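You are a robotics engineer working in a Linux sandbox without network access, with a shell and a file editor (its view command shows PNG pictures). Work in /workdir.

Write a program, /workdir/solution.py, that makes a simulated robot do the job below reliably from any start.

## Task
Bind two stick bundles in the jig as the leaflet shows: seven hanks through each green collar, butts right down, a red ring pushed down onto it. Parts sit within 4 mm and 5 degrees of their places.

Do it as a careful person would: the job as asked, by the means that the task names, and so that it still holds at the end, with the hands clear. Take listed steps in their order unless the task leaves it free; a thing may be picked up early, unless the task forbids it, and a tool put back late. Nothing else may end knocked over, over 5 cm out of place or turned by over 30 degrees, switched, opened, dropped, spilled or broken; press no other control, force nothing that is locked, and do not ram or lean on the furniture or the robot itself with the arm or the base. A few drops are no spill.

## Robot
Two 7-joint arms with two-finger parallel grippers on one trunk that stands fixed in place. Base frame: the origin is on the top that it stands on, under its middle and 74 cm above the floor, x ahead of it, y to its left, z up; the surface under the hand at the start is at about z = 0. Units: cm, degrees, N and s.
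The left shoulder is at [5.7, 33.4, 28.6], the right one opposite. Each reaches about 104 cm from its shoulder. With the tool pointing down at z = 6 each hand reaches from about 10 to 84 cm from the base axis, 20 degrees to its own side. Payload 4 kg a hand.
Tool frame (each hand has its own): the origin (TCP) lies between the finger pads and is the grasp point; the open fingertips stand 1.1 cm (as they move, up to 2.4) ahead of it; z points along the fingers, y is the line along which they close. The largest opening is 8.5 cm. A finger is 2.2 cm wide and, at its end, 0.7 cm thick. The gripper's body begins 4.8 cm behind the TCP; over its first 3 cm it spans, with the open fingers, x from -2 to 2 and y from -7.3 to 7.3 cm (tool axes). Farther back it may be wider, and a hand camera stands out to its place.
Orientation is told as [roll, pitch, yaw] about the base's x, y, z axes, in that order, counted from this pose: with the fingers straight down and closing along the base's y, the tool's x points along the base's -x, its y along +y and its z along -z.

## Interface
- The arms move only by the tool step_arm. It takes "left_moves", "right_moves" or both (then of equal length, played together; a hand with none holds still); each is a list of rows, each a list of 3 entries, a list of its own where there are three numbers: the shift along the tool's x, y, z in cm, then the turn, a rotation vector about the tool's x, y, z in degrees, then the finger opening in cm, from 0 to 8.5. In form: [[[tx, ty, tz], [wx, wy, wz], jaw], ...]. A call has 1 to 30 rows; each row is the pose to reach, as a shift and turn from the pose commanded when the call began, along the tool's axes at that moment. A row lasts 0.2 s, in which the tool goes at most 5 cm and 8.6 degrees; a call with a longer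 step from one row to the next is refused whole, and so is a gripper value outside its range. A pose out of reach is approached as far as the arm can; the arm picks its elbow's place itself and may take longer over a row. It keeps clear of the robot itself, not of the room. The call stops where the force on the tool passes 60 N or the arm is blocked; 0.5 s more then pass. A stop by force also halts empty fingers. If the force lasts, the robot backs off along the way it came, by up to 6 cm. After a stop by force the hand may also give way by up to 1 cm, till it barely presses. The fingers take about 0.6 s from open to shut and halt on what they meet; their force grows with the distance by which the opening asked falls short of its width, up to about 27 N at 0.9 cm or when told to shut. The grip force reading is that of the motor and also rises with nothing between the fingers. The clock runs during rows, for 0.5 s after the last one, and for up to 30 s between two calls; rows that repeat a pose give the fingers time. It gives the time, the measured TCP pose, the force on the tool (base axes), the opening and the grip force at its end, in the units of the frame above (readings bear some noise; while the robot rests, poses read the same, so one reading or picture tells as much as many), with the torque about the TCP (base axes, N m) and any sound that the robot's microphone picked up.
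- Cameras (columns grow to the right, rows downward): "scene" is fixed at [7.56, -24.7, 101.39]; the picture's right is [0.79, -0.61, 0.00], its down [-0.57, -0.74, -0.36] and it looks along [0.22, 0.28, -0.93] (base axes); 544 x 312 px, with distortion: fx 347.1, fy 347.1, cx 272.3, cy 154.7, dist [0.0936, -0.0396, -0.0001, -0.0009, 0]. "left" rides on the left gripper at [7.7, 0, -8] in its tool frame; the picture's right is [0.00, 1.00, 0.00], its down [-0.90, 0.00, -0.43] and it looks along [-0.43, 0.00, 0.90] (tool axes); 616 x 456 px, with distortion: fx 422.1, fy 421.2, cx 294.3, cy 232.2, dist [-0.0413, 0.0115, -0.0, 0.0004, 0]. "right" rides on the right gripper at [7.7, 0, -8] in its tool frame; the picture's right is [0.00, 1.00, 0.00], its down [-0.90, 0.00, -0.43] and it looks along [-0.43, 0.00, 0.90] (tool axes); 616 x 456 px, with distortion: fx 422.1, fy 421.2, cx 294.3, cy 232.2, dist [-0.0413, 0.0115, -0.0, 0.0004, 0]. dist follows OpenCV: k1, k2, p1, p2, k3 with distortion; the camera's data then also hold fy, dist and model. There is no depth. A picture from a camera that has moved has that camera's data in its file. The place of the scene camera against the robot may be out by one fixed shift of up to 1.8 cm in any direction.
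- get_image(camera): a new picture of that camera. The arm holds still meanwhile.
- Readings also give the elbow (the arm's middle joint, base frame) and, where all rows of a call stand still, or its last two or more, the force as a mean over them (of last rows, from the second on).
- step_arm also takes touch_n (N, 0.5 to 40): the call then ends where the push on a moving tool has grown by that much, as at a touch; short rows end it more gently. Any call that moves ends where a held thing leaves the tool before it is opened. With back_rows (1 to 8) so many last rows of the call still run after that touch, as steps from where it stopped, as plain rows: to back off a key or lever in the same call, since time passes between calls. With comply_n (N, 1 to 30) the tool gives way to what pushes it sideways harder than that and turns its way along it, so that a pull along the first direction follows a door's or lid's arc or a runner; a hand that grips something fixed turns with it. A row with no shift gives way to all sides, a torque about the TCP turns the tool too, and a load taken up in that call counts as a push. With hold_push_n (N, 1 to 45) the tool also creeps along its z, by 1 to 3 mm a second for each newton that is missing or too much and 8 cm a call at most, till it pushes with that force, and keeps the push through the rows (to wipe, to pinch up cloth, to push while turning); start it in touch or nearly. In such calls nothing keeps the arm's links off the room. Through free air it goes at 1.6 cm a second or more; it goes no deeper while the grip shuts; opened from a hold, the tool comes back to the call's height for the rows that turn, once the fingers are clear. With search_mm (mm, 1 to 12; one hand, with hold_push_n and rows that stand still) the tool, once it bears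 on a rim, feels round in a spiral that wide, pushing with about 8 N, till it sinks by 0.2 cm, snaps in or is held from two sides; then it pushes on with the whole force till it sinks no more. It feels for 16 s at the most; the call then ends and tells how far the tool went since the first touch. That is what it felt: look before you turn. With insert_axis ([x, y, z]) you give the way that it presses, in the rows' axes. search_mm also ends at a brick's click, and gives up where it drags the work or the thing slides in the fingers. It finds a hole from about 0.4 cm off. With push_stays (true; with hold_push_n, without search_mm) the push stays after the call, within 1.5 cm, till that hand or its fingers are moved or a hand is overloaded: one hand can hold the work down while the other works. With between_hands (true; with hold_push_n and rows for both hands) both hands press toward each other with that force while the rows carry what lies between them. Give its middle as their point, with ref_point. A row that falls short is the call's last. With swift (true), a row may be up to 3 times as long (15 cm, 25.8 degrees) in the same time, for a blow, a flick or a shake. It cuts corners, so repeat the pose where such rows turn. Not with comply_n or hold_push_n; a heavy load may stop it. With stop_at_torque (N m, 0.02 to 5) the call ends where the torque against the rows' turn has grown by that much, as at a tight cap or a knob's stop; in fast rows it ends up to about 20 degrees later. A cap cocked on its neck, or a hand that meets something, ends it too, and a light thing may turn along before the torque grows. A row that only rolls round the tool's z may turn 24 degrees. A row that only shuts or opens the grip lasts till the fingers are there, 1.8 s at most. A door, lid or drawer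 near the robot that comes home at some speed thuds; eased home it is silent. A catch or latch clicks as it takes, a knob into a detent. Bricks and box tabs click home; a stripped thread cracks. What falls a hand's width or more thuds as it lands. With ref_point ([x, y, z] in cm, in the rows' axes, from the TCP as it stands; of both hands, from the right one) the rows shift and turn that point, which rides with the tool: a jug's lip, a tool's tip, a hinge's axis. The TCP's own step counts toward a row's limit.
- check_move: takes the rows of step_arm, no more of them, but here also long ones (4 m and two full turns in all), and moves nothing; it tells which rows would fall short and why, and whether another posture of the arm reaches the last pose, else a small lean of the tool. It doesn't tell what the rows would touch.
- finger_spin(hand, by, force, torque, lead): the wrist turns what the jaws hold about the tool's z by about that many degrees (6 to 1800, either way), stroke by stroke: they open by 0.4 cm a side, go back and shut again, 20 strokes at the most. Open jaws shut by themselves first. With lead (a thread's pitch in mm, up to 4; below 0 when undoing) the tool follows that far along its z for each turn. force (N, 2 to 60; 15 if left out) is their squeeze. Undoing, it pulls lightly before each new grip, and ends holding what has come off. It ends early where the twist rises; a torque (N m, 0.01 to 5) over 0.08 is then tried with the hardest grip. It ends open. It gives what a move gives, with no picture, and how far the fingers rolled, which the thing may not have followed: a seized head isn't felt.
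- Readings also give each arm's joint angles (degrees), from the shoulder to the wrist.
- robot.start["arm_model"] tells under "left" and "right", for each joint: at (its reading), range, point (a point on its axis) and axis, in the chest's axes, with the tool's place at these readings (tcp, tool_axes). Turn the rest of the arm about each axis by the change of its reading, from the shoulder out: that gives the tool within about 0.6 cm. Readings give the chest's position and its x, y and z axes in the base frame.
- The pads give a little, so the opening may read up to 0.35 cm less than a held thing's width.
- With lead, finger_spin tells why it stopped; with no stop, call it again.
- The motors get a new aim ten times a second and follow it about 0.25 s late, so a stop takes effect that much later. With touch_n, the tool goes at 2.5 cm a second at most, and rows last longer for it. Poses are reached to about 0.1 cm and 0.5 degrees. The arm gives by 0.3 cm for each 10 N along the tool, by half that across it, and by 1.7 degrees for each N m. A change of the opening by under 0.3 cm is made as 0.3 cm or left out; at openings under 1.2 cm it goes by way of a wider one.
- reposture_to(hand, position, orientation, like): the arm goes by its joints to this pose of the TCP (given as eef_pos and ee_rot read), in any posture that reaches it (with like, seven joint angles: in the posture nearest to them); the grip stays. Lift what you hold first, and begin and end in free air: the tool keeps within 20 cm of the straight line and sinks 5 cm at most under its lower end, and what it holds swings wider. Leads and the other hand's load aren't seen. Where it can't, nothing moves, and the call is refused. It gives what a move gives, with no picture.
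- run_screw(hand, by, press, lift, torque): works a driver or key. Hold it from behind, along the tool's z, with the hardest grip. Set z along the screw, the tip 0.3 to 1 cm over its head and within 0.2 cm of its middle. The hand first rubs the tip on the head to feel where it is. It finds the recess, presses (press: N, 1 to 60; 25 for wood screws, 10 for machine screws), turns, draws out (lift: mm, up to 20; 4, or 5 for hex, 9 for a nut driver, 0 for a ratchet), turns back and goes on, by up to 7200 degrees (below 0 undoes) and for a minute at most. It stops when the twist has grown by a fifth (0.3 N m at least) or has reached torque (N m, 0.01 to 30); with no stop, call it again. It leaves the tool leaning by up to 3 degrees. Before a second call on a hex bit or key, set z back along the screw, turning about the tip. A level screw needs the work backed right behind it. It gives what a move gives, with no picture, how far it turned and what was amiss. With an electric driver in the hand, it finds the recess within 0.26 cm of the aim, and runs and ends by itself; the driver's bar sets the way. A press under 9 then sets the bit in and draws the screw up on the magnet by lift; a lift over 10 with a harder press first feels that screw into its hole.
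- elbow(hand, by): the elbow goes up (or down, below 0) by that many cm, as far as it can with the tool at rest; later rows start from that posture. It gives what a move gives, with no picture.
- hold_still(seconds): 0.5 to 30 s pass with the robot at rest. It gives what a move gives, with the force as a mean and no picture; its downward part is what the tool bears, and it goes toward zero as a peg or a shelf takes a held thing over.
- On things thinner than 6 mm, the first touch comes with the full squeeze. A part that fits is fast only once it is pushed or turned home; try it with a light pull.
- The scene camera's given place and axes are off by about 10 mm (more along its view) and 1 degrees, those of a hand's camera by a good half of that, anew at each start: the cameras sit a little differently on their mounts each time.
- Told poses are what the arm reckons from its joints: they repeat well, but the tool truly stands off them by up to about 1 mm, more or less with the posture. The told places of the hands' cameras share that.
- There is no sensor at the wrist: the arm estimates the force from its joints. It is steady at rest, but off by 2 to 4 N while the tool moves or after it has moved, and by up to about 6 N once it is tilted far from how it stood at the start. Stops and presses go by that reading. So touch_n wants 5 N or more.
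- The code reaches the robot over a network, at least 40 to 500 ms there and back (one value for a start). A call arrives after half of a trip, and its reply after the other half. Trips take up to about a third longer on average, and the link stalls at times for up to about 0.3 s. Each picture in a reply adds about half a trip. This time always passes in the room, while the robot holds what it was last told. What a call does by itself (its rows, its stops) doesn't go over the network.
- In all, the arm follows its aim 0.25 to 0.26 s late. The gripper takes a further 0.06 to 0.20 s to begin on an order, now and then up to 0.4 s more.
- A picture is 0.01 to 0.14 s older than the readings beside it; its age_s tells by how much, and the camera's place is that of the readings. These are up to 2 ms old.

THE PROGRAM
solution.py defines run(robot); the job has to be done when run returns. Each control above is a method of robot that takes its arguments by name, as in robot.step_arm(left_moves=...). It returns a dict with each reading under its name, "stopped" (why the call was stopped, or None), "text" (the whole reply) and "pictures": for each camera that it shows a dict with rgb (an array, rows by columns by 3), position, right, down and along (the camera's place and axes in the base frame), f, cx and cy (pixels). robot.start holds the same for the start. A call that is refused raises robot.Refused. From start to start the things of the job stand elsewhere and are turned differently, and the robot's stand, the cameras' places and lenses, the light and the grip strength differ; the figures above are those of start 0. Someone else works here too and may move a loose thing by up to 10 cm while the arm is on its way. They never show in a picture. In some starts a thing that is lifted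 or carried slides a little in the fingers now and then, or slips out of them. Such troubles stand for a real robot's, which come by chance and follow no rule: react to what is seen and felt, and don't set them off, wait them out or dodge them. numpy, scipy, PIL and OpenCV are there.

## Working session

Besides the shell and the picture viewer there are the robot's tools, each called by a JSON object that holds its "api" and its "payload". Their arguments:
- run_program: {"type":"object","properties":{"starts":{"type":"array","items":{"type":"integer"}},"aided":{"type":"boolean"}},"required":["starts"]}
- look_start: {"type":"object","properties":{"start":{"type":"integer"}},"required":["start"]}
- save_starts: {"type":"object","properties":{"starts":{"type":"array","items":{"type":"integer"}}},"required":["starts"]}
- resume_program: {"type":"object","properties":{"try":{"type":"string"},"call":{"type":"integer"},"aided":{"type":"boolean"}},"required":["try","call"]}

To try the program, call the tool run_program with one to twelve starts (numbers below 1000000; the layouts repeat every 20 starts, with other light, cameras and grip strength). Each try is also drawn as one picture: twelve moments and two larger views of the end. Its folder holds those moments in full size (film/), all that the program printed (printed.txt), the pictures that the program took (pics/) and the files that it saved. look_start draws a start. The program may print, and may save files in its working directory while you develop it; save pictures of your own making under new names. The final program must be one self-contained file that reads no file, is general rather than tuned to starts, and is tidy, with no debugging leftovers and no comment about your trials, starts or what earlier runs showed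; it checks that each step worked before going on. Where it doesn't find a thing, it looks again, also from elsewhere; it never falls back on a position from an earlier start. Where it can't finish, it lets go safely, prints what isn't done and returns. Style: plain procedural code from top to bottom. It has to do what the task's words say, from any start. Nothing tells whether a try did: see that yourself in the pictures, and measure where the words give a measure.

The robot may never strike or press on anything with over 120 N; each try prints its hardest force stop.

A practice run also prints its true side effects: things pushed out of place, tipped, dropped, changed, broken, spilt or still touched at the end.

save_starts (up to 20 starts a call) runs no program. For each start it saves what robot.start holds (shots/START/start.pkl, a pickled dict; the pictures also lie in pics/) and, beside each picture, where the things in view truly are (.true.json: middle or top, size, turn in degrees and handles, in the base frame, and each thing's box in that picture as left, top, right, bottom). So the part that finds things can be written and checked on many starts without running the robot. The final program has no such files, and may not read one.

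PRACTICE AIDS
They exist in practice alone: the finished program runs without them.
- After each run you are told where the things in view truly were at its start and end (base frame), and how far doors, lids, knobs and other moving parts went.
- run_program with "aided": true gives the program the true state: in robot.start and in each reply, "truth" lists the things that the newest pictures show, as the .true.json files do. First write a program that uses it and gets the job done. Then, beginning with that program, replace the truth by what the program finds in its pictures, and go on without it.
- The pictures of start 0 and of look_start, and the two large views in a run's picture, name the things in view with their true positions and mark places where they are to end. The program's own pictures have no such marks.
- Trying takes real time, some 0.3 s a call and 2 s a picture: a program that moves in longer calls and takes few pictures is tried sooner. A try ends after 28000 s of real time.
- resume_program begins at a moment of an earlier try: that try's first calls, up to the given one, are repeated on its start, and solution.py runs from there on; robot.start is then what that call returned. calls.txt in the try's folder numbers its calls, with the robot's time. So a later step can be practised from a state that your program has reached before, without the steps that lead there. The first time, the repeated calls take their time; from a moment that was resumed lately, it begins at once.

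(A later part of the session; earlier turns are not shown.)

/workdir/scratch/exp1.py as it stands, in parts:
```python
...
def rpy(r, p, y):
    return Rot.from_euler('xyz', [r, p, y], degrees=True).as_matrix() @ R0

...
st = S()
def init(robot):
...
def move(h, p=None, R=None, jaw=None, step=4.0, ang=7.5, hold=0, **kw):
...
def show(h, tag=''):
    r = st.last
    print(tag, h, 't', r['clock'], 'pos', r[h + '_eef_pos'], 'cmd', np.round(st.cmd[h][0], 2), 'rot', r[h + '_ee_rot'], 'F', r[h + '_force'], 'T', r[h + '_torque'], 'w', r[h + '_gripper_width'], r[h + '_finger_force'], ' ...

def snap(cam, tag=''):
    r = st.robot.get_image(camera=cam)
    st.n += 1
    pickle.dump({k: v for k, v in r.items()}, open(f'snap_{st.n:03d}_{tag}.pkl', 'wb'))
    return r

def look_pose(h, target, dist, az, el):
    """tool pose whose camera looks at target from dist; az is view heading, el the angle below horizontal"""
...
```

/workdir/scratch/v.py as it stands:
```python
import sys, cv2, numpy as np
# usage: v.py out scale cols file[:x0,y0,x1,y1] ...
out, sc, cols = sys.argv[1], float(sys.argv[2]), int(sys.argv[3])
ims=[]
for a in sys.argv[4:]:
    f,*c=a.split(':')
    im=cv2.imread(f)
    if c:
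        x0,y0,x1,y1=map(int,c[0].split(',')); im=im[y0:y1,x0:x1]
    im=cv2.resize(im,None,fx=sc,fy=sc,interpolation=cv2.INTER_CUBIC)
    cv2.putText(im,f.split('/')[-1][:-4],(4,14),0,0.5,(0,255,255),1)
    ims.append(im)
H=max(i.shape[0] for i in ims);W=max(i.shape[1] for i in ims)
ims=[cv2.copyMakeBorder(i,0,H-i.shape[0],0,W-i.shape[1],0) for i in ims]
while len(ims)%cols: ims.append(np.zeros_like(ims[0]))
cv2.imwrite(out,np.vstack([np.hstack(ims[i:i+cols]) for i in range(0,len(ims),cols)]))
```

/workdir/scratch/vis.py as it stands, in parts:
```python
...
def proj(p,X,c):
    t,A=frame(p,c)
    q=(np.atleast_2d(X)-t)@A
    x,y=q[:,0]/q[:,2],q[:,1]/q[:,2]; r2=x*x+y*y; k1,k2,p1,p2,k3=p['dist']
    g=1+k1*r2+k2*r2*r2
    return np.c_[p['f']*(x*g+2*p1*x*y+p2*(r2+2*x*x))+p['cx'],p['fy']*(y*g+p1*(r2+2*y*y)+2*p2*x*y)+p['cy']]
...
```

View /workdir/scratch/b.png

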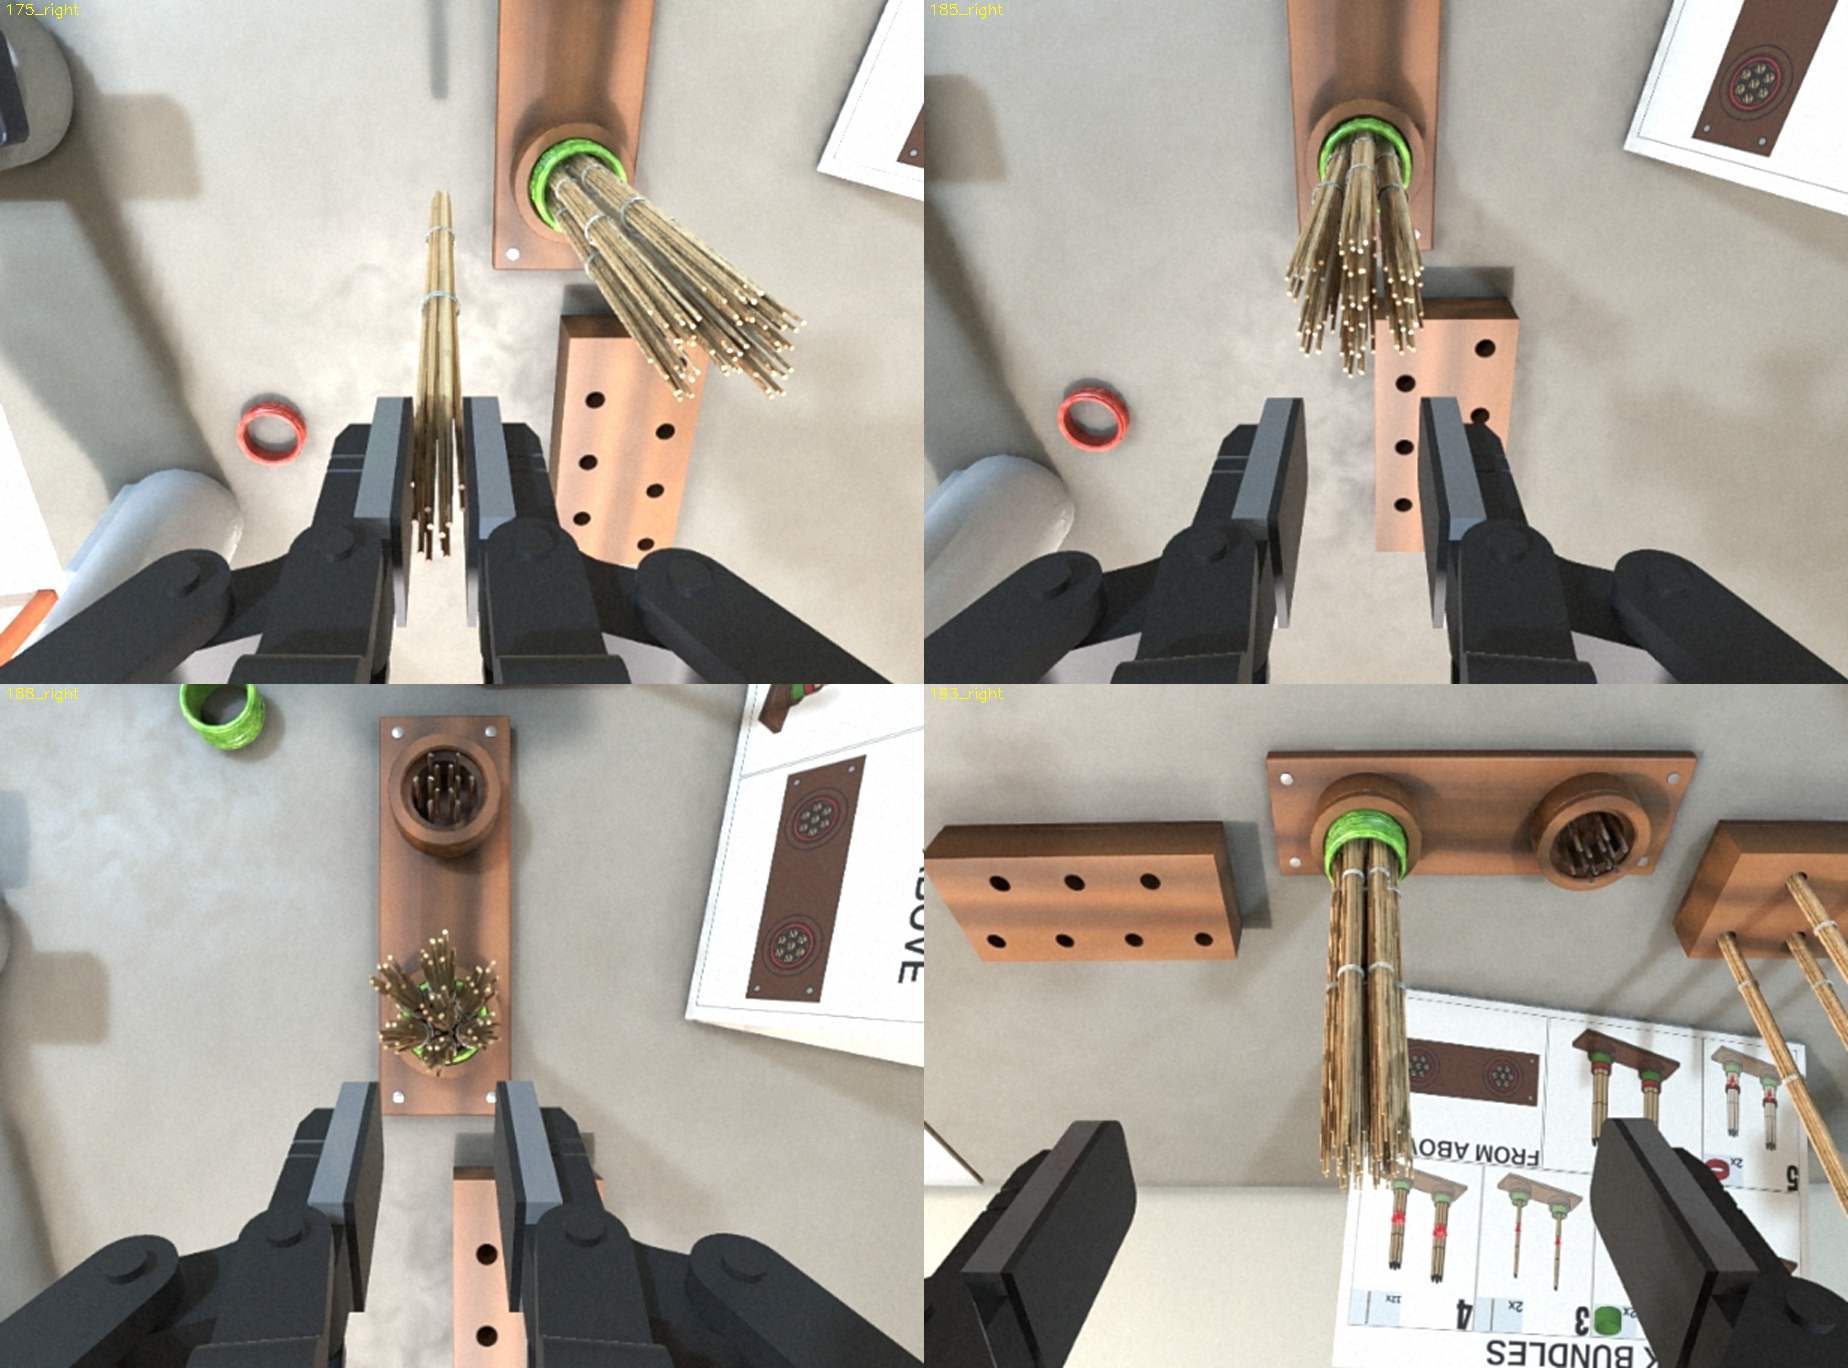

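```bash
cd /workdir && cat scratch/exp1.py scratch/hank1.py - > solution.py <<'E'

def run(robot):
    init(robot)
    h = 'right'
    V = rpy(0, 0, -90)
    S = J + [0, -7, 0]
    move('left', [36.8, 55, 40])
    C = np.array([22.86, 25.82, 0])
    W = rpy(0, 0, 0)
    move(h, [25, 0, 36], W, jaw=6.5); show(h)
    move(h, C + [0, 0, 30]); show(h)
    move(h, C + [0, 0, 10]); show(h); snap(h, 'ring')
    move(h, C + [0, 0, 2.5], step=2); show(h)
    move(h, jaw=0); show(h); snap(h, 'held')
    move(h, C + [0, 0, 32], step=3); show(h)
    move(h, S + [0, 0, 32], V, step=3); show(h); snap(h, 'held')
    move(h, S + [0, 0, 29.3], V, step=1); show(h); snap(h, 'held')
    for z in (28, 27, 26, 25, 24):
        r = move(h, S + [0, 0, z], step=0.1, touch_n=5); show(h); snap(h, 'on')
        if r['stopped']: break
    move(h, jaw=6, hold=3); show(h); print(st.last['text']); snap(h, 'open')
    move(h, S + [0, 0, 36], V)
    p, R = look_pose(h, S + [0, 0, 18], 30, 0, 40)
    move(h, [20, -6, 36], rpy(0, 0, 0), jaw=8.5); move(h, p, R); snap(h, 'side')
E
```

```text
(no output)
```

{"api": "resume_program", "payload": {"try": "006_start1", "call": 154}}

```text
start 1: the program ran to its end; ended at 349 s after 29 calls; force stops 0; side effects: none; picture: runs/007_start1/film.png
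truly, at the start (base frame, cm): palm stick hank middle [42.6, 34.5, 13.3], turned -90.0 degrees; palm stick hank middle [42.6, 29.5, 13.3], turned -90.0 degrees; palm stick hank middle [42.6, 24.5, 13.3], turned -90.0 degrees; palm stick hank middle [42.6, 19.5, 13.3], turned -90.0 degrees; palm stick hank middle [37.6, 32.0, 13.3], turned -90.0 degrees; palm stick hank middle [37.6, 27.0, 13.3], turned -90.0 degrees; palm stick hank middle [37.6, 22.0, 13.3], turned -90.0 degrees; green raffia collar middle [20.1, 14.8, 1.4], turned 90.0 degrees; red raffia ring middle [22.8, 25.9, 0.8], turned -108.0 degrees; palm stick hank middle [42.6, -17.5, 13.3], turned -90.0 degrees; palm stick hank middle [42.6, -22.5, 13.3], turned -90.0 degrees; palm stick hank middle [42.6, -27.5, 13.3], turned -90.0 degrees; palm stick hank middle [42.6, -32.5, 13.3], turned -90.0 degrees; palm stick hank middle [37.6, -20.0, 13.3], turned -90.0 degrees; palm stick hank middle [37.6, -25.0, 13.3], turned -90.0 degrees; palm stick hank middle [37.6, -30.0, 13.3], turned -90.0 degrees
truly, at the end (base frame, cm): palm stick hank middle [42.6, 34.5, 13.3], turned -90.0 degrees; palm stick hank middle [42.6, 29.5, 13.3], turned -90.0 degrees; palm stick hank middle [42.6, 24.5, 13.3], turned -90.0 degrees; palm stick hank middle [42.6, 19.5, 13.3], turned -90.0 degrees; palm stick hank middle [37.6, 32.0, 13.3], turned -90.0 degrees; palm stick hank middle [37.6, 27.0, 13.3], turned -90.0 degrees; palm stick hank middle [37.6, 22.0, 13.3], turned -90.0 degrees; green raffia collar middle [20.1, 14.8, 1.4], turned 90.0 degrees; red raffia ring middle [34.5, -6.0, 7.0], turned 161.0 degrees; palm stick hank middle [34.5, -6.0, 13.7], turned -90.0 degrees; palm stick hank middle [35.7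, -5.3, 13.7], turned -98.0 degrees; palm stick hank middle [33.4, -5.3, 13.7], turned -90.0 degrees; palm stick hank middle [34.5, -7.3, 13.7], turned -90.0 degrees; palm stick hank middle [34.5, -4.6, 13.7], turned -92.0 degrees; palm stick hank middle [35.7, -6.7, 13.7], turned -90.0 degrees; palm stick hank middle [33.4, -6.7, 13.7], turned -90.0 degrees
5.82 32.  ] rot [0.1, 0.0, -0.1] F [0.5, 1.2, -0.8] T [-0.24, 0.0, -0.09] w 4.87 32.0 q [66.0, 47.8, -28.3, 34.9, 20.8, 100.2, 97.8] pics []
 right t 314.5 pos [34.69, -6.14, 31.94] cmd [34.68 -6.08 32.  ] rot [0.0, 0.0, -90.0] F [0.4, 0.7, 0.9] T [0.0, 0.06, -0.12] w 4.87 31.9 q [33.5, 12.4, -11.9, 90.4, 2.6, 77.5, 44.3] pics []
 right t 316.9 pos [34.65, -6.15, 29.22] cmd [34.68 -6.08 29.3 ] rot [0.0, 0.0, -89.9] F [0.2, 1.1, 0.5] T [-0.24, -0.09, -0.01] w 4.87 31.6 q [33.4, 13.3, -12.1, 94.4, 2.9, 72.6, 44.1] pics []
 right t 321.7 pos [34.67, -6.12, 27.88] cmd [34.68 -6.08 28.  ] rot [-0.1, 0.0, -89.9] F [1.0, 0.6, 0.5] T [-0.12, 0.25, -0.04] w 4.87 31.7 q [33.4, 14.0, -12.1, 96.1, 3.1, 70.3, 43.9] pics []
 right t 325.6 pos [34.68, -6.11, 26.93] cmd [34.68 -6.08 27.  ] rot [-0.1, 0.0, -89.9] F [0.6, 0.6, 0.4] T [0.07, 0.18, -0.07] w 4.87 31.4 q [33.4, 14.5, -12.1, 97.3, 3.2, 68.5, 43.8] pics []
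 right t 329.5 pos [34.66, -6.14, 25.91] cmd [34.68 -6.08 26.  ] rot [0.0, 0.0, -89.9] F [0.7, 0.9, -0.3] T [-0.13, 0.11, -0.07] w 4.87 31.7 q [33.4, 15.0, -12.1, 98.7, 3.4, 66.7, 43.6] pics []
 right t 333.3 pos [34.67, -6.14, 24.91] cmd [34.68 -6.08 25.  ] rot [0.0, 0.0, -89.9] F [0.1, 0.9, -0.2] T [-0.14, -0.04, -0.05] w 4.87 31.6 q [35.3, 15.4, -9.8, 99.9, 2.9, 64.9, 44.2] pics []
 right t 337.1 pos [34.7, -6.12, 23.92] cmd [34.68 -6.08 24.  ] rot [0.0, 0.0, -89.9] F [0.9, 0.7, 0.3] T [-0.22, 0.11, -0.15] w 4.87 32.0 q [35.2, 16.1, -9.8, 101.1, 3.0, 63.2, 44.1] pics []
 right t 339.9 pos [34.7, -6.12, 23.93] cmd [34.68 -6.08 24.  ] rot [0.0, 0.0, -89.9] F [1.0, 0.7, 0.3] T [-0.23, 0.1, -0.15] w 5.95 0.1 q [35.2, 16.1, -9.8, 101.1, 3.0, 63.2, 44.1] pics []
clock: 339.9
left_eef_pos: [36.79, 54.99, 39.99]
left_ee_rot: [0.0, -0.1, 0.1]
left_force: [-1.1, -1.8, -0.9]
left_mean force: [-1.18, -1.9, -0.86]
left_torque: [0.27, -0.2, 0.06]
left_gripper_width: 8.5
left_finger_force: 0.0
left_joint angles: [96.1, -48.9, 62.7, 81.3, 48.3, 116.0, 162.0]
left_elbow: [10.21, 64.1, 56.68]
right_eef_pos: [34.7, -6.12, 23.93]
right_ee_rot: [0.0, 0.0, -89.9]
right_force: [1.0, 0.7, 0.3]
right_mean force: [0.97, 0.74, 0.34]
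right_torque: [-0.23, 0.1, -0.15]
right_gripper_width: 5.95
right_finger_force: 0.1
right_joint angles: [35.2, 16.1, -9.8, 101.1, 3.0, 63.2, 44.1]
right_elbow: [15.69, -26.81, 69.0]
right joints allow a turn about the tool's z of: [290.0, -200.0]
chest position: [0.0, 0.01, 28.57]
chest axes: [[1.0, 0.0, 0.0], [0.0, 1.0, 0.0], [0.0, 0.0, 1.0]]
heard: thud
```

```bash
cd /workdir && D=runs/007_start1; python3 scratch/v.py scratch/b.png 0.78 4 $(ls $D/pics/*.png | tail -n 11)
```

```text
(no output)
```

View /workdir/scratch/b.png

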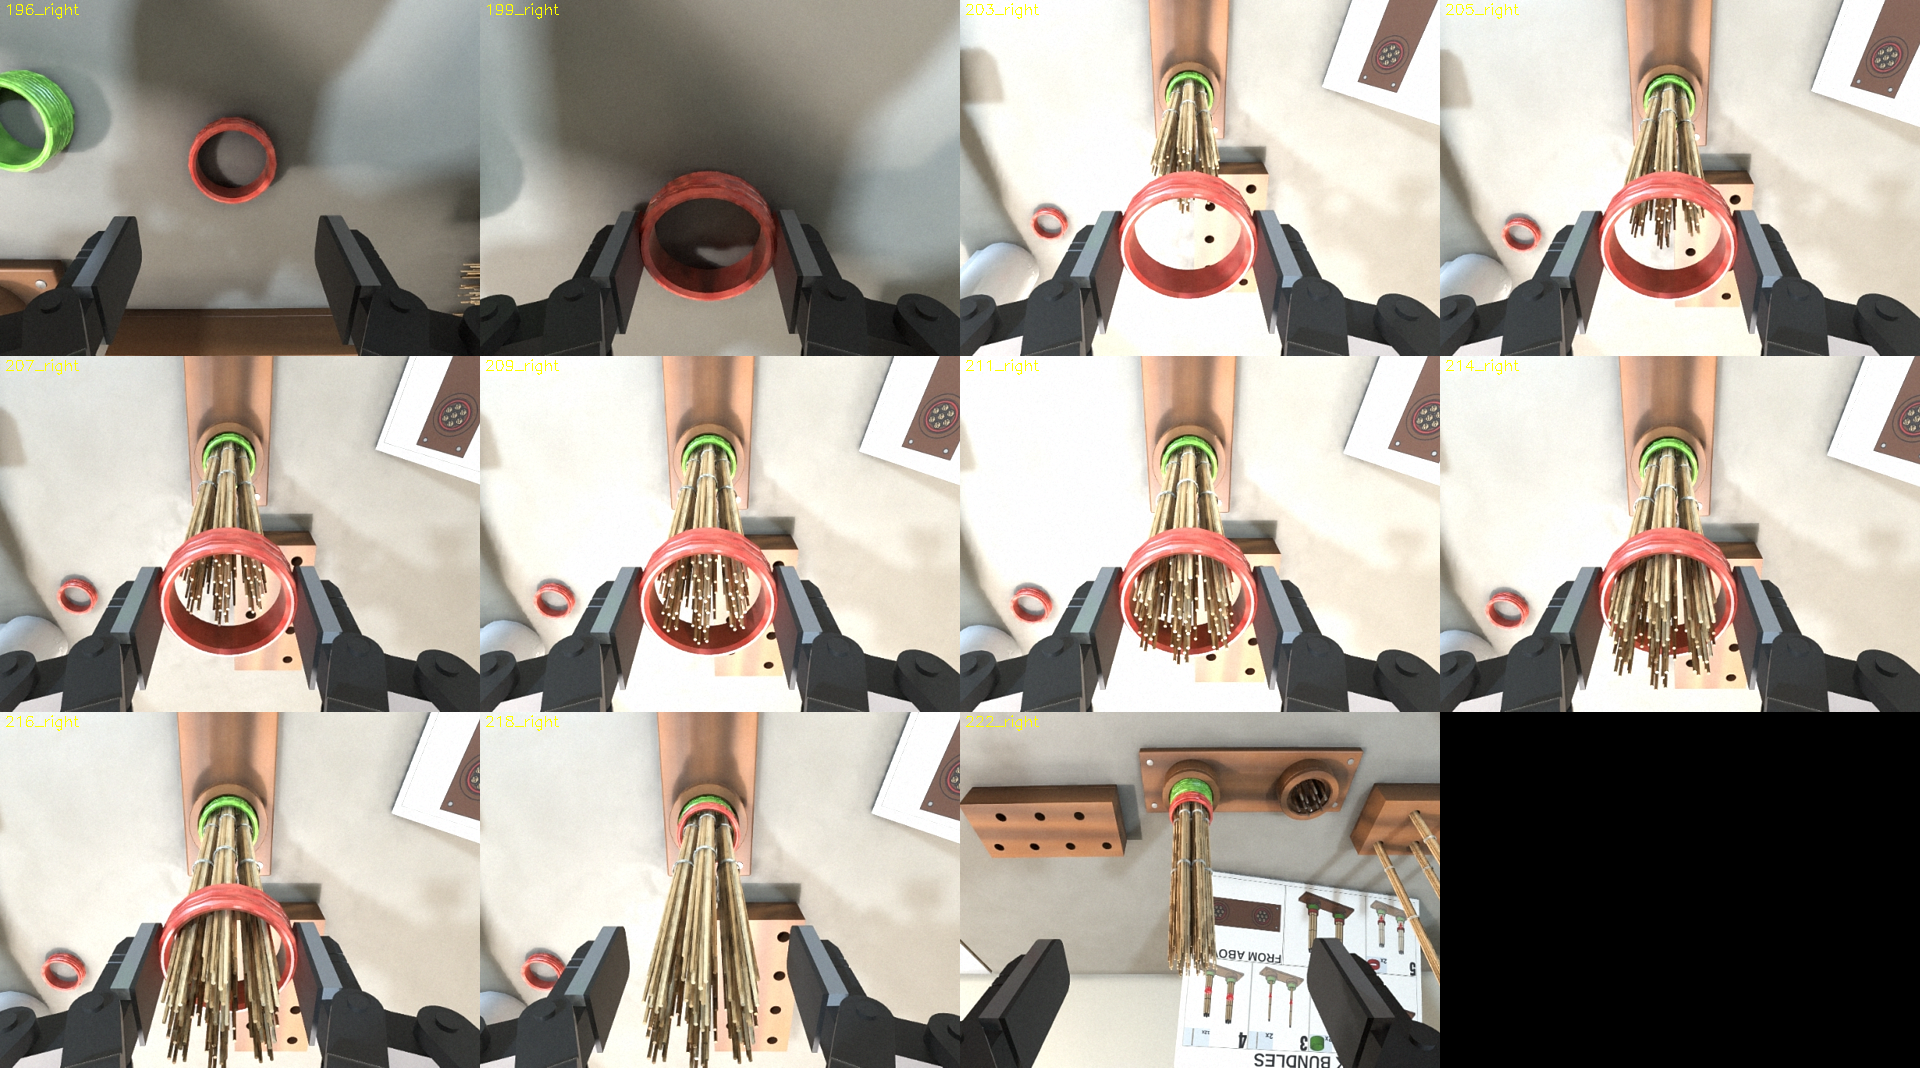

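```bash
cd /workdir && df -h . | tail -1; python3 - <<'E'
import pickle,numpy as np,sys
sys.path.insert(0,'scratch')
from vis import *
S=[pickle.load(open(f'shots/{s}/start.pkl','rb')) for s in range(20)]
for s,d in enumerate(S): print(s,d['left_joint angles'],d['right_joint angles'],d['left_ee_rot'],d['right_ee_rot'], [ (round(d['pictures'][c]['f']),d['pictures'][c]['dist'][0]) for c in ('left','right')], np.round(d['arm_model']['left']['point'][0],1))
# tip of the bracket on the post, from several scene cameras
obs={0:(642/3,620/3),1:(790-544,271),2:(1367-1088,200),3:(255,521-312),7:(738-544,838-624),8:(1380-1088,843-624),12:(261,552-312),13:(831-544,519-312),17:(1415-1088,826-624)}
f=lambda X:np.concatenate([proj(S[k]['pictures']['scene'],X,np.zeros(6))[0]-u for k,u in obs.items()])
s=least_squares(f,[5,0,10],loss='soft_l1');print(s.x,s.fun.round())
E
```

```text
/dev/vda        252G  1.6G   80G   2% /
0 [-33.2, 20.0, -69.5, 94.8, 19.2, 78.5, 141.0] [-18.9, 29.5, -54.2, 82.2, 23.9, 80.3, 144.4] [0.1, -0.1, 0.0] [0.0, 0.0, 0.1] [(422, np.float64(-0.0413)), (422, np.float64(-0.0413))] [  6.   33.  -12.8]
1 [117.1, -31.0, 69.8, 98.1, 29.0, 93.1, 131.4] [41.7, 16.2, -1.9, 72.1, 0.5, 91.6, 136.5] [0.0, -0.1, 0.1] [0.0, 0.0, 0.1] [(422, np.float64(-0.0413)), (422, np.float64(-0.0413))] [  6.   33.  -12.8]
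2 [12.3, 12.2, 38.9, 80.8, -7.7, 89.7, -153.9] [31.5, 15.1, -12.7, 85.3, 3.3, 80.1, 135.7] [-0.1, 0.1, 0.0] [0.0, 0.0, 0.0] [(422, np.float64(-0.0413)), (422, np.float64(-0.0413))] [  6.   33.  -12.8]
3 [-13.5, 8.2, -34.8, 92.4, 4.8, 80.9, 158.2] [1.3, 20.8, -38.6, 81.3, 12.9, 82.3, 140.3] [0.0, 0.0, 0.1] [0.0, 0.0, 0.0] [(422, np.float64(-0.0413)), (422, np.float64(-0.0413))] [  6.   33.  -12.8]
4 [-15.8, 9.5, -37.3, 98.4, 5.8, 74.1, 157.0] [20.2, 9.7, -20.3, 82.5, 3.3, 88.3, 139.7] [-0.2, 0.0, 0.3] [0.0, 0.0, 0.0] [(422, np.float64(-0.0413)), (422, np.float64(-0.0413))] [  6.   33.  -12.8]
5 [-49.5, 31.9, -84.3, 90.9, 32.2, 86.1, 143.9] [31.6, 15.3, -12.4, 88.8, 3.6, 76.2, 135.7] [0.2, -0.3, -0.1] [-0.1, -0.2, 0.1] [(422, np.float64(-0.0413)), (422, np.float64(-0.0413))] [  6.   33.  -12.8]
6 [18.1, 26.1, 54.0, 77.6, -20.9, 86.5, -145.7] [43.5, 17.5, -0.3, 79.9, 0.2, 82.7, 136.2] [0.1, -0.1, -0.1] [-0.1, 0.0, 0.1] [(422, np.float64(-0.0413)), (422, np.float64(-0.0413))] [  6.   33.  -12.8]
7 [28.2, -1.2, -0.1, 93.3, 0.0, 87.8, 151.6] [-24.4, 33.7, -65.4, 83.4, 30.8, 82.3, 138.8] [0.0, 0.0, 0.1] [0.0, -0.2, 0.1] [(422, np.float64(-0.0413)), (422, np.float64(-0.0413))] [  6.   33.  -12.8]
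8 [-8.0, 12.3, -33.3, 96.9, 7.0, 72.9, 153.3] [-33.6, 20.3, -73.7, 85.9, 19.4, 88.3, 140.3] [0.0, 0.1, 0.0] [0.0, 0.0, 0.0] [(422, np.float64(-0.0413)), (422, np.float64(-0.0413))] [  6.   33.  -12.8]
9 [-8.6, 11.1, 28.6, 84.7, -5.2, 85.4, -142.7] [50.9, 23.5, 3.8, 78.4, -1.6, 78.1, 133.0] [0.1, 0.0, 0.0] [0.0, 0.0, 0.0] [(422, np.float64(-0.0413)), (422, np.float64(-0.0413))] [  6.   33.  -12.8]
10 [-52.4, 34.3, -91.5, 88.3, 34.4, 92.1, 142.1] [15.0, 24.1, -26.1, 80.2, 10.6, 78.0, 138.7] [0.0, -0.1, 0.1] [0.0, 0.0, 0.0] [(422, np.float64(-0.0413)), (422, np.float64(-0.0413))] [  6.   33.  -12.8]
11 [36.4, 34.8, 71.2, 82.9, -32.9, 85.3, -145.9] [14.0, 21.4, -24.3, 79.8, 8.6, 80.5, 141.7] [0.0, -0.1, 0.0] [0.2, 0.0, -0.1] [(422, np.float64(-0.0413)), (422, np.float64(-0.0413))] [  6.   33.  -12.8]
12 [-24.1, 35.2, -68.6, 80.7, 32.5, 85.6, 136.9] [10.7, 6.4, -26.0, 88.0, 2.8, 86.3, 143.3] [0.0, 0.0, 0.0] [0.0, 0.0, 0.1] [(422, np.float64(-0.0413)), (422, np.float64(-0.0413))] [  6.   33.  -12.8]
13 [1.9, 10.9, -23.3, 87.0, 4.3, 83.0, 154.7] [12.1, 5.4, -23.5, 87.6, 2.2, 87.4, 144.5] [0.0, 0.1, 0.0] [0.0, 0.0, 0.1] [(422, np.float64(-0.0413)), (422, np.float64(-0.0413))] [  6.   33.  -12.8]
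14 [111.5, -30.5, 79.6, 91.2, 30.2, 94.1, 149.0] [43.3, 19.3, -2.4, 80.7, 0.9, 80.0, 134.3] [0.1, -0.2, 0.0] [0.0, 0.0, 0.1] [(422, np.float64(-0.0413)), (422, np.float64(-0.0413))] [  6.   33.  -12.8]
15 [-1.8, 13.5, -31.0, 86.2, 7.0, 82.2, 150.5] [-16.2, 19.8, -52.7, 92.7, 16.2, 75.5, 141.1] [0.0, 0.0, 0.0] [0.0, 0.0, 0.0] [(422, np.float64(-0.0413)), (422, np.float64(-0.0413))] [  6.   33.  -12.8]
16 [0.7, 21.1, -39.0, 83.4, 13.3, 80.1, 139.8] [11.5, 6.7, -25.5, 88.3, 2.8, 85.7, 142.9] [0.0, -0.1, 0.1] [0.0, 0.1, 0.1] [(422, np.float64(-0.0413)), (422, np.float64(-0.0413))] [  6.   33.  -12.8]
17 [-11.8, 22.1, 32.9, 79.2, -11.9, 82.1, -135.6] [46.4, 20.4, -0.1, 73.8, 0.0, 85.7, 133.5] [0.0, 0.0, 0.0] [0.1, 0.0, 0.0] [(422, np.float64(-0.0413)), (422, np.float64(-0.0413))] [  6.   33.  -12.8]
18 [2.9, 27.1, 44.8, 79.9, -19.0, 80.7, -138.3] [47.5, 21.3, 0.6, 74.4, -0.2, 84.2, 133.1] [0.0, -0.1, 0.0] [0.0, 0.0, 0.0] [(422, np.float64(-0.0413)), (422, np.float64(-0.0413))] [  6.   33.  -12.8]
19 [106.7, -26.0, 67.0, 96.9, 24.0, 93.7, 139.7] [36.8, 17.2, -7.3, 88.8, 2.2, 74.1, 135.6] [0.2, 0.0, -0.1] [0.0, 0.0, 0.0] [(422, np.float64(-0.0413)), (422, np.float64(-0.0413))] [  6.   33.  -12.8]
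[ 7.22362972  0.375476   10.56090144] [-1.  2.  4. -7. -7.  8. -0.  1. -1. -0. -6. -0.  3. -9. -1. -5.  1.  7.]
```

```bash
cd /workdir; ls; ls scratch runs; cat scratch/base.py; cat scratch/vis.py
```

```text
pics
runs
scratch
shots
solution.py
start0
runs:
002_start1
003_start1
004_start1
005_start1
006_start1
007_start1

scratch:
a.png
b.png
base.py
exp1.py
geo1.py
geo2.py
geo3.py
geo4.py
geo5.py
hank1.py
m_left_0.png
m_left_12.png
m_left_18.png
m_left_6.png
m_right_0.png
m_right_12.png
m_right_18.png
m_right_6.png
m_scene_0.png
m_scene_18.png
m_scene_9.png
mont.py
s0.png
t1.py
v.py
vis.py
import pickle
import numpy as np
import cv2
from scipy.spatial.transform import Rotation as Rot

R0 = np.diag([-1.0, 1.0, -1.0])

def rpy(r, p, y):
    return Rot.from_euler('xyz', [r, p, y], degrees=True).as_matrix() @ R0

class S: pass
st = S()

def init(robot):
    st.robot = robot
    st.last = robot.start
    st.cmd = {}
    st.jaw = {}
    st.n = 0
    for h in ('left', 'right'):
        st.cmd[h] = pose(h)
        st.jaw[h] = min(8.5, st.last[h + '_gripper_width'])

def pose(h, r=None):
    r = r or st.last
    return np.array(r[h + '_eef_pos'], float), rpy(*r[h + '_ee_rot'])

def move(h, p=None, R=None, jaw=None, step=4.0, ang=7.5, hold=0, **kw):
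    p0, Ra = st.cmd[h]
    p = p0 if p is None else np.array(p, float)
    R = Ra if R is None else R
    jaw = st.jaw[h] if jaw is None else jaw
    rv = Rot.from_matrix(Ra.T @ R).as_rotvec(degrees=True)
    n = max(1, int(np.ceil(max(np.linalg.norm(p - p0) / step, np.linalg.norm(rv) / ang))))
    way = [(p0 + (p - p0) * i / n, Ra @ Rot.from_rotvec(rv * i / n, degrees=True).as_matrix()) for i in range(1, n + 1)]
    way += [way[-1]] * hold
    while way:
        part, way = way[:30], way[30:]
        pc, Rc = st.cmd[h]
        rows = [[(Rc.T @ (q - pc)).tolist(), Rot.from_matrix(Rc.T @ Q).as_rotvec(degrees=True).tolist(), float(jaw)] for q, Q in part]
        r = st.robot.step_arm(**{h + '_moves': rows}, **kw)
        st.last = r
        st.jaw[h] = jaw
        if r['stopped']:
            print('STOP', r['stopped'])
            st.cmd[h] = pose(h)
            return r
        st.cmd[h] = part[-1]
    return r

def show(h, tag=''):
    r = st.last
    print(tag, h, 't', r['clock'], 'pos', r[h + '_eef_pos'], 'cmd', np.round(st.cmd[h][0], 2), 'rot', r[h + '_ee_rot'], 'F', r[h + '_force'], 'T', r[h + '_torque'], 'w', r[h + '_gripper_width'], r[h + '_finger_force'], 'q', r[h + '_joint angles'], 'pics', list(r.get('pictures', {})))

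def snap(cam, tag=''):
    r = st.robot.get_image(camera=cam)
    st.n += 1
    pickle.dump({k: v for k, v in r.items()}, open(f'snap_{st.n:03d}_{tag}.pkl', 'wb'))
    return r

def look_pose(h, target, dist, az, el):
    """tool pose whose camera looks at target from dist; az is view heading, el the angle below horizontal"""
    a, e = np.radians([az, el])
    along = np.array([np.cos(a) * np.cos(e), np.sin(a) * np.cos(e), -np.sin(e)])
    right = np.array([-np.sin(a), np.cos(a), 0])
    down = np.cross(along, right)
    Ct = np.array([[0, 1, 0], [-0.9015, 0, -0.4329], [-0.4329, 0, 0.9015]]).T
    R = np.column_stack([right, down, along]) @ Ct.T
    R = Rot.from_matrix(R).as_matrix()
    p = np.array(target) - dist * along - R @ np.array([7.7, 0, -8])
    return p, R
import pickle, glob, numpy as np, cv2
from scipy.optimize import least_squares
from scipy.spatial.transform import Rotation as Rot
from scipy.ndimage import map_coordinates
def frame(p,c):
    A=np.column_stack([p['right'],p['down'],p['along']])
    return p['position']+A@c[:3], A@Rot.from_rotvec(c[3:],degrees=True).as_matrix()
def proj(p,X,c):
    t,A=frame(p,c)
    q=(np.atleast_2d(X)-t)@A
    x,y=q[:,0]/q[:,2],q[:,1]/q[:,2]; r2=x*x+y*y; k1,k2,p1,p2,k3=p['dist']
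    g=1+k1*r2+k2*r2*r2
    return np.c_[p['f']*(x*g+2*p1*x*y+p2*(r2+2*x*x))+p['cx'],p['fy']*(y*g+p1*(r2+2*y*y)+2*p2*x*y)+p['cy']]
def circle(c,r,n=60):
    a=np.arange(n)*2*np.pi/n
    return np.array(c)+r*np.c_[np.cos(a),np.sin(a),0*a], np.c_[-np.sin(a),np.cos(a),0*a]
def line(a,b,n=20):
    a,b=np.array(a,float),np.array(b,float)
    return a+(b-a)*((np.arange(n)+.5)/n)[:,None], np.tile((b-a)/np.linalg.norm(b-a),(n,1))
def edges(p,X,T,c,w):
    uv=proj(p,X,c); t=proj(p,X+0.01*T,c)-uv; t/=np.linalg.norm(t,axis=1)[:,None]
    n=np.c_[t[:,1],-t[:,0]]
    s=np.arange(-w-1,w+1.01,0.5)
    img=p['rgb'].astype(np.float32)
    prof=0
    for k in (-1,0,1):
        q=(uv[:,None]+s[None,:,None]*n[:,None]+k*t[:,None]).astype(np.float32)
        prof=prof+cv2.remap(img,q[...,0],q[...,1],cv2.INTER_LINEAR,borderMode=cv2.BORDER_REPLICATE)/3
    g=np.linalg.norm(prof[:,3:]-prof[:,:-3],axis=2); sm=(s[3:]+s[:-3])/2
    i=np.clip(g.argmax(1),1,g.shape[1]-2); r=np.arange(len(i))
    a,b,d=g[r,i-1],g[r,i],g[r,i+1]
    off=sm[i]+0.5*np.clip(0.5*(a-d)/np.minimum(a-2*b+d,-1e-6),-1,1)
    ok=(b>=a)&(b>=d)&(b>8)&(uv[:,0]>3)&(uv[:,0]<612)&(uv[:,1]>3)&(uv[:,1]<452)
    return uv+off[:,None]*n,n,ok
def draw(p,c,Xs,sc=2,col=(0,255,0)):
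    im=cv2.resize(p['rgb'][:,:,::-1],None,fx=sc,fy=sc,interpolation=cv2.INTER_CUBIC)
    for u in proj(p,Xs,c):
        if abs(u).max()<3000: cv2.circle(im,tuple(np.round(((u+.5)*sc-.5)*16).astype(int)),12,col,-1,cv2.LINE_AA,4)
    return im
```

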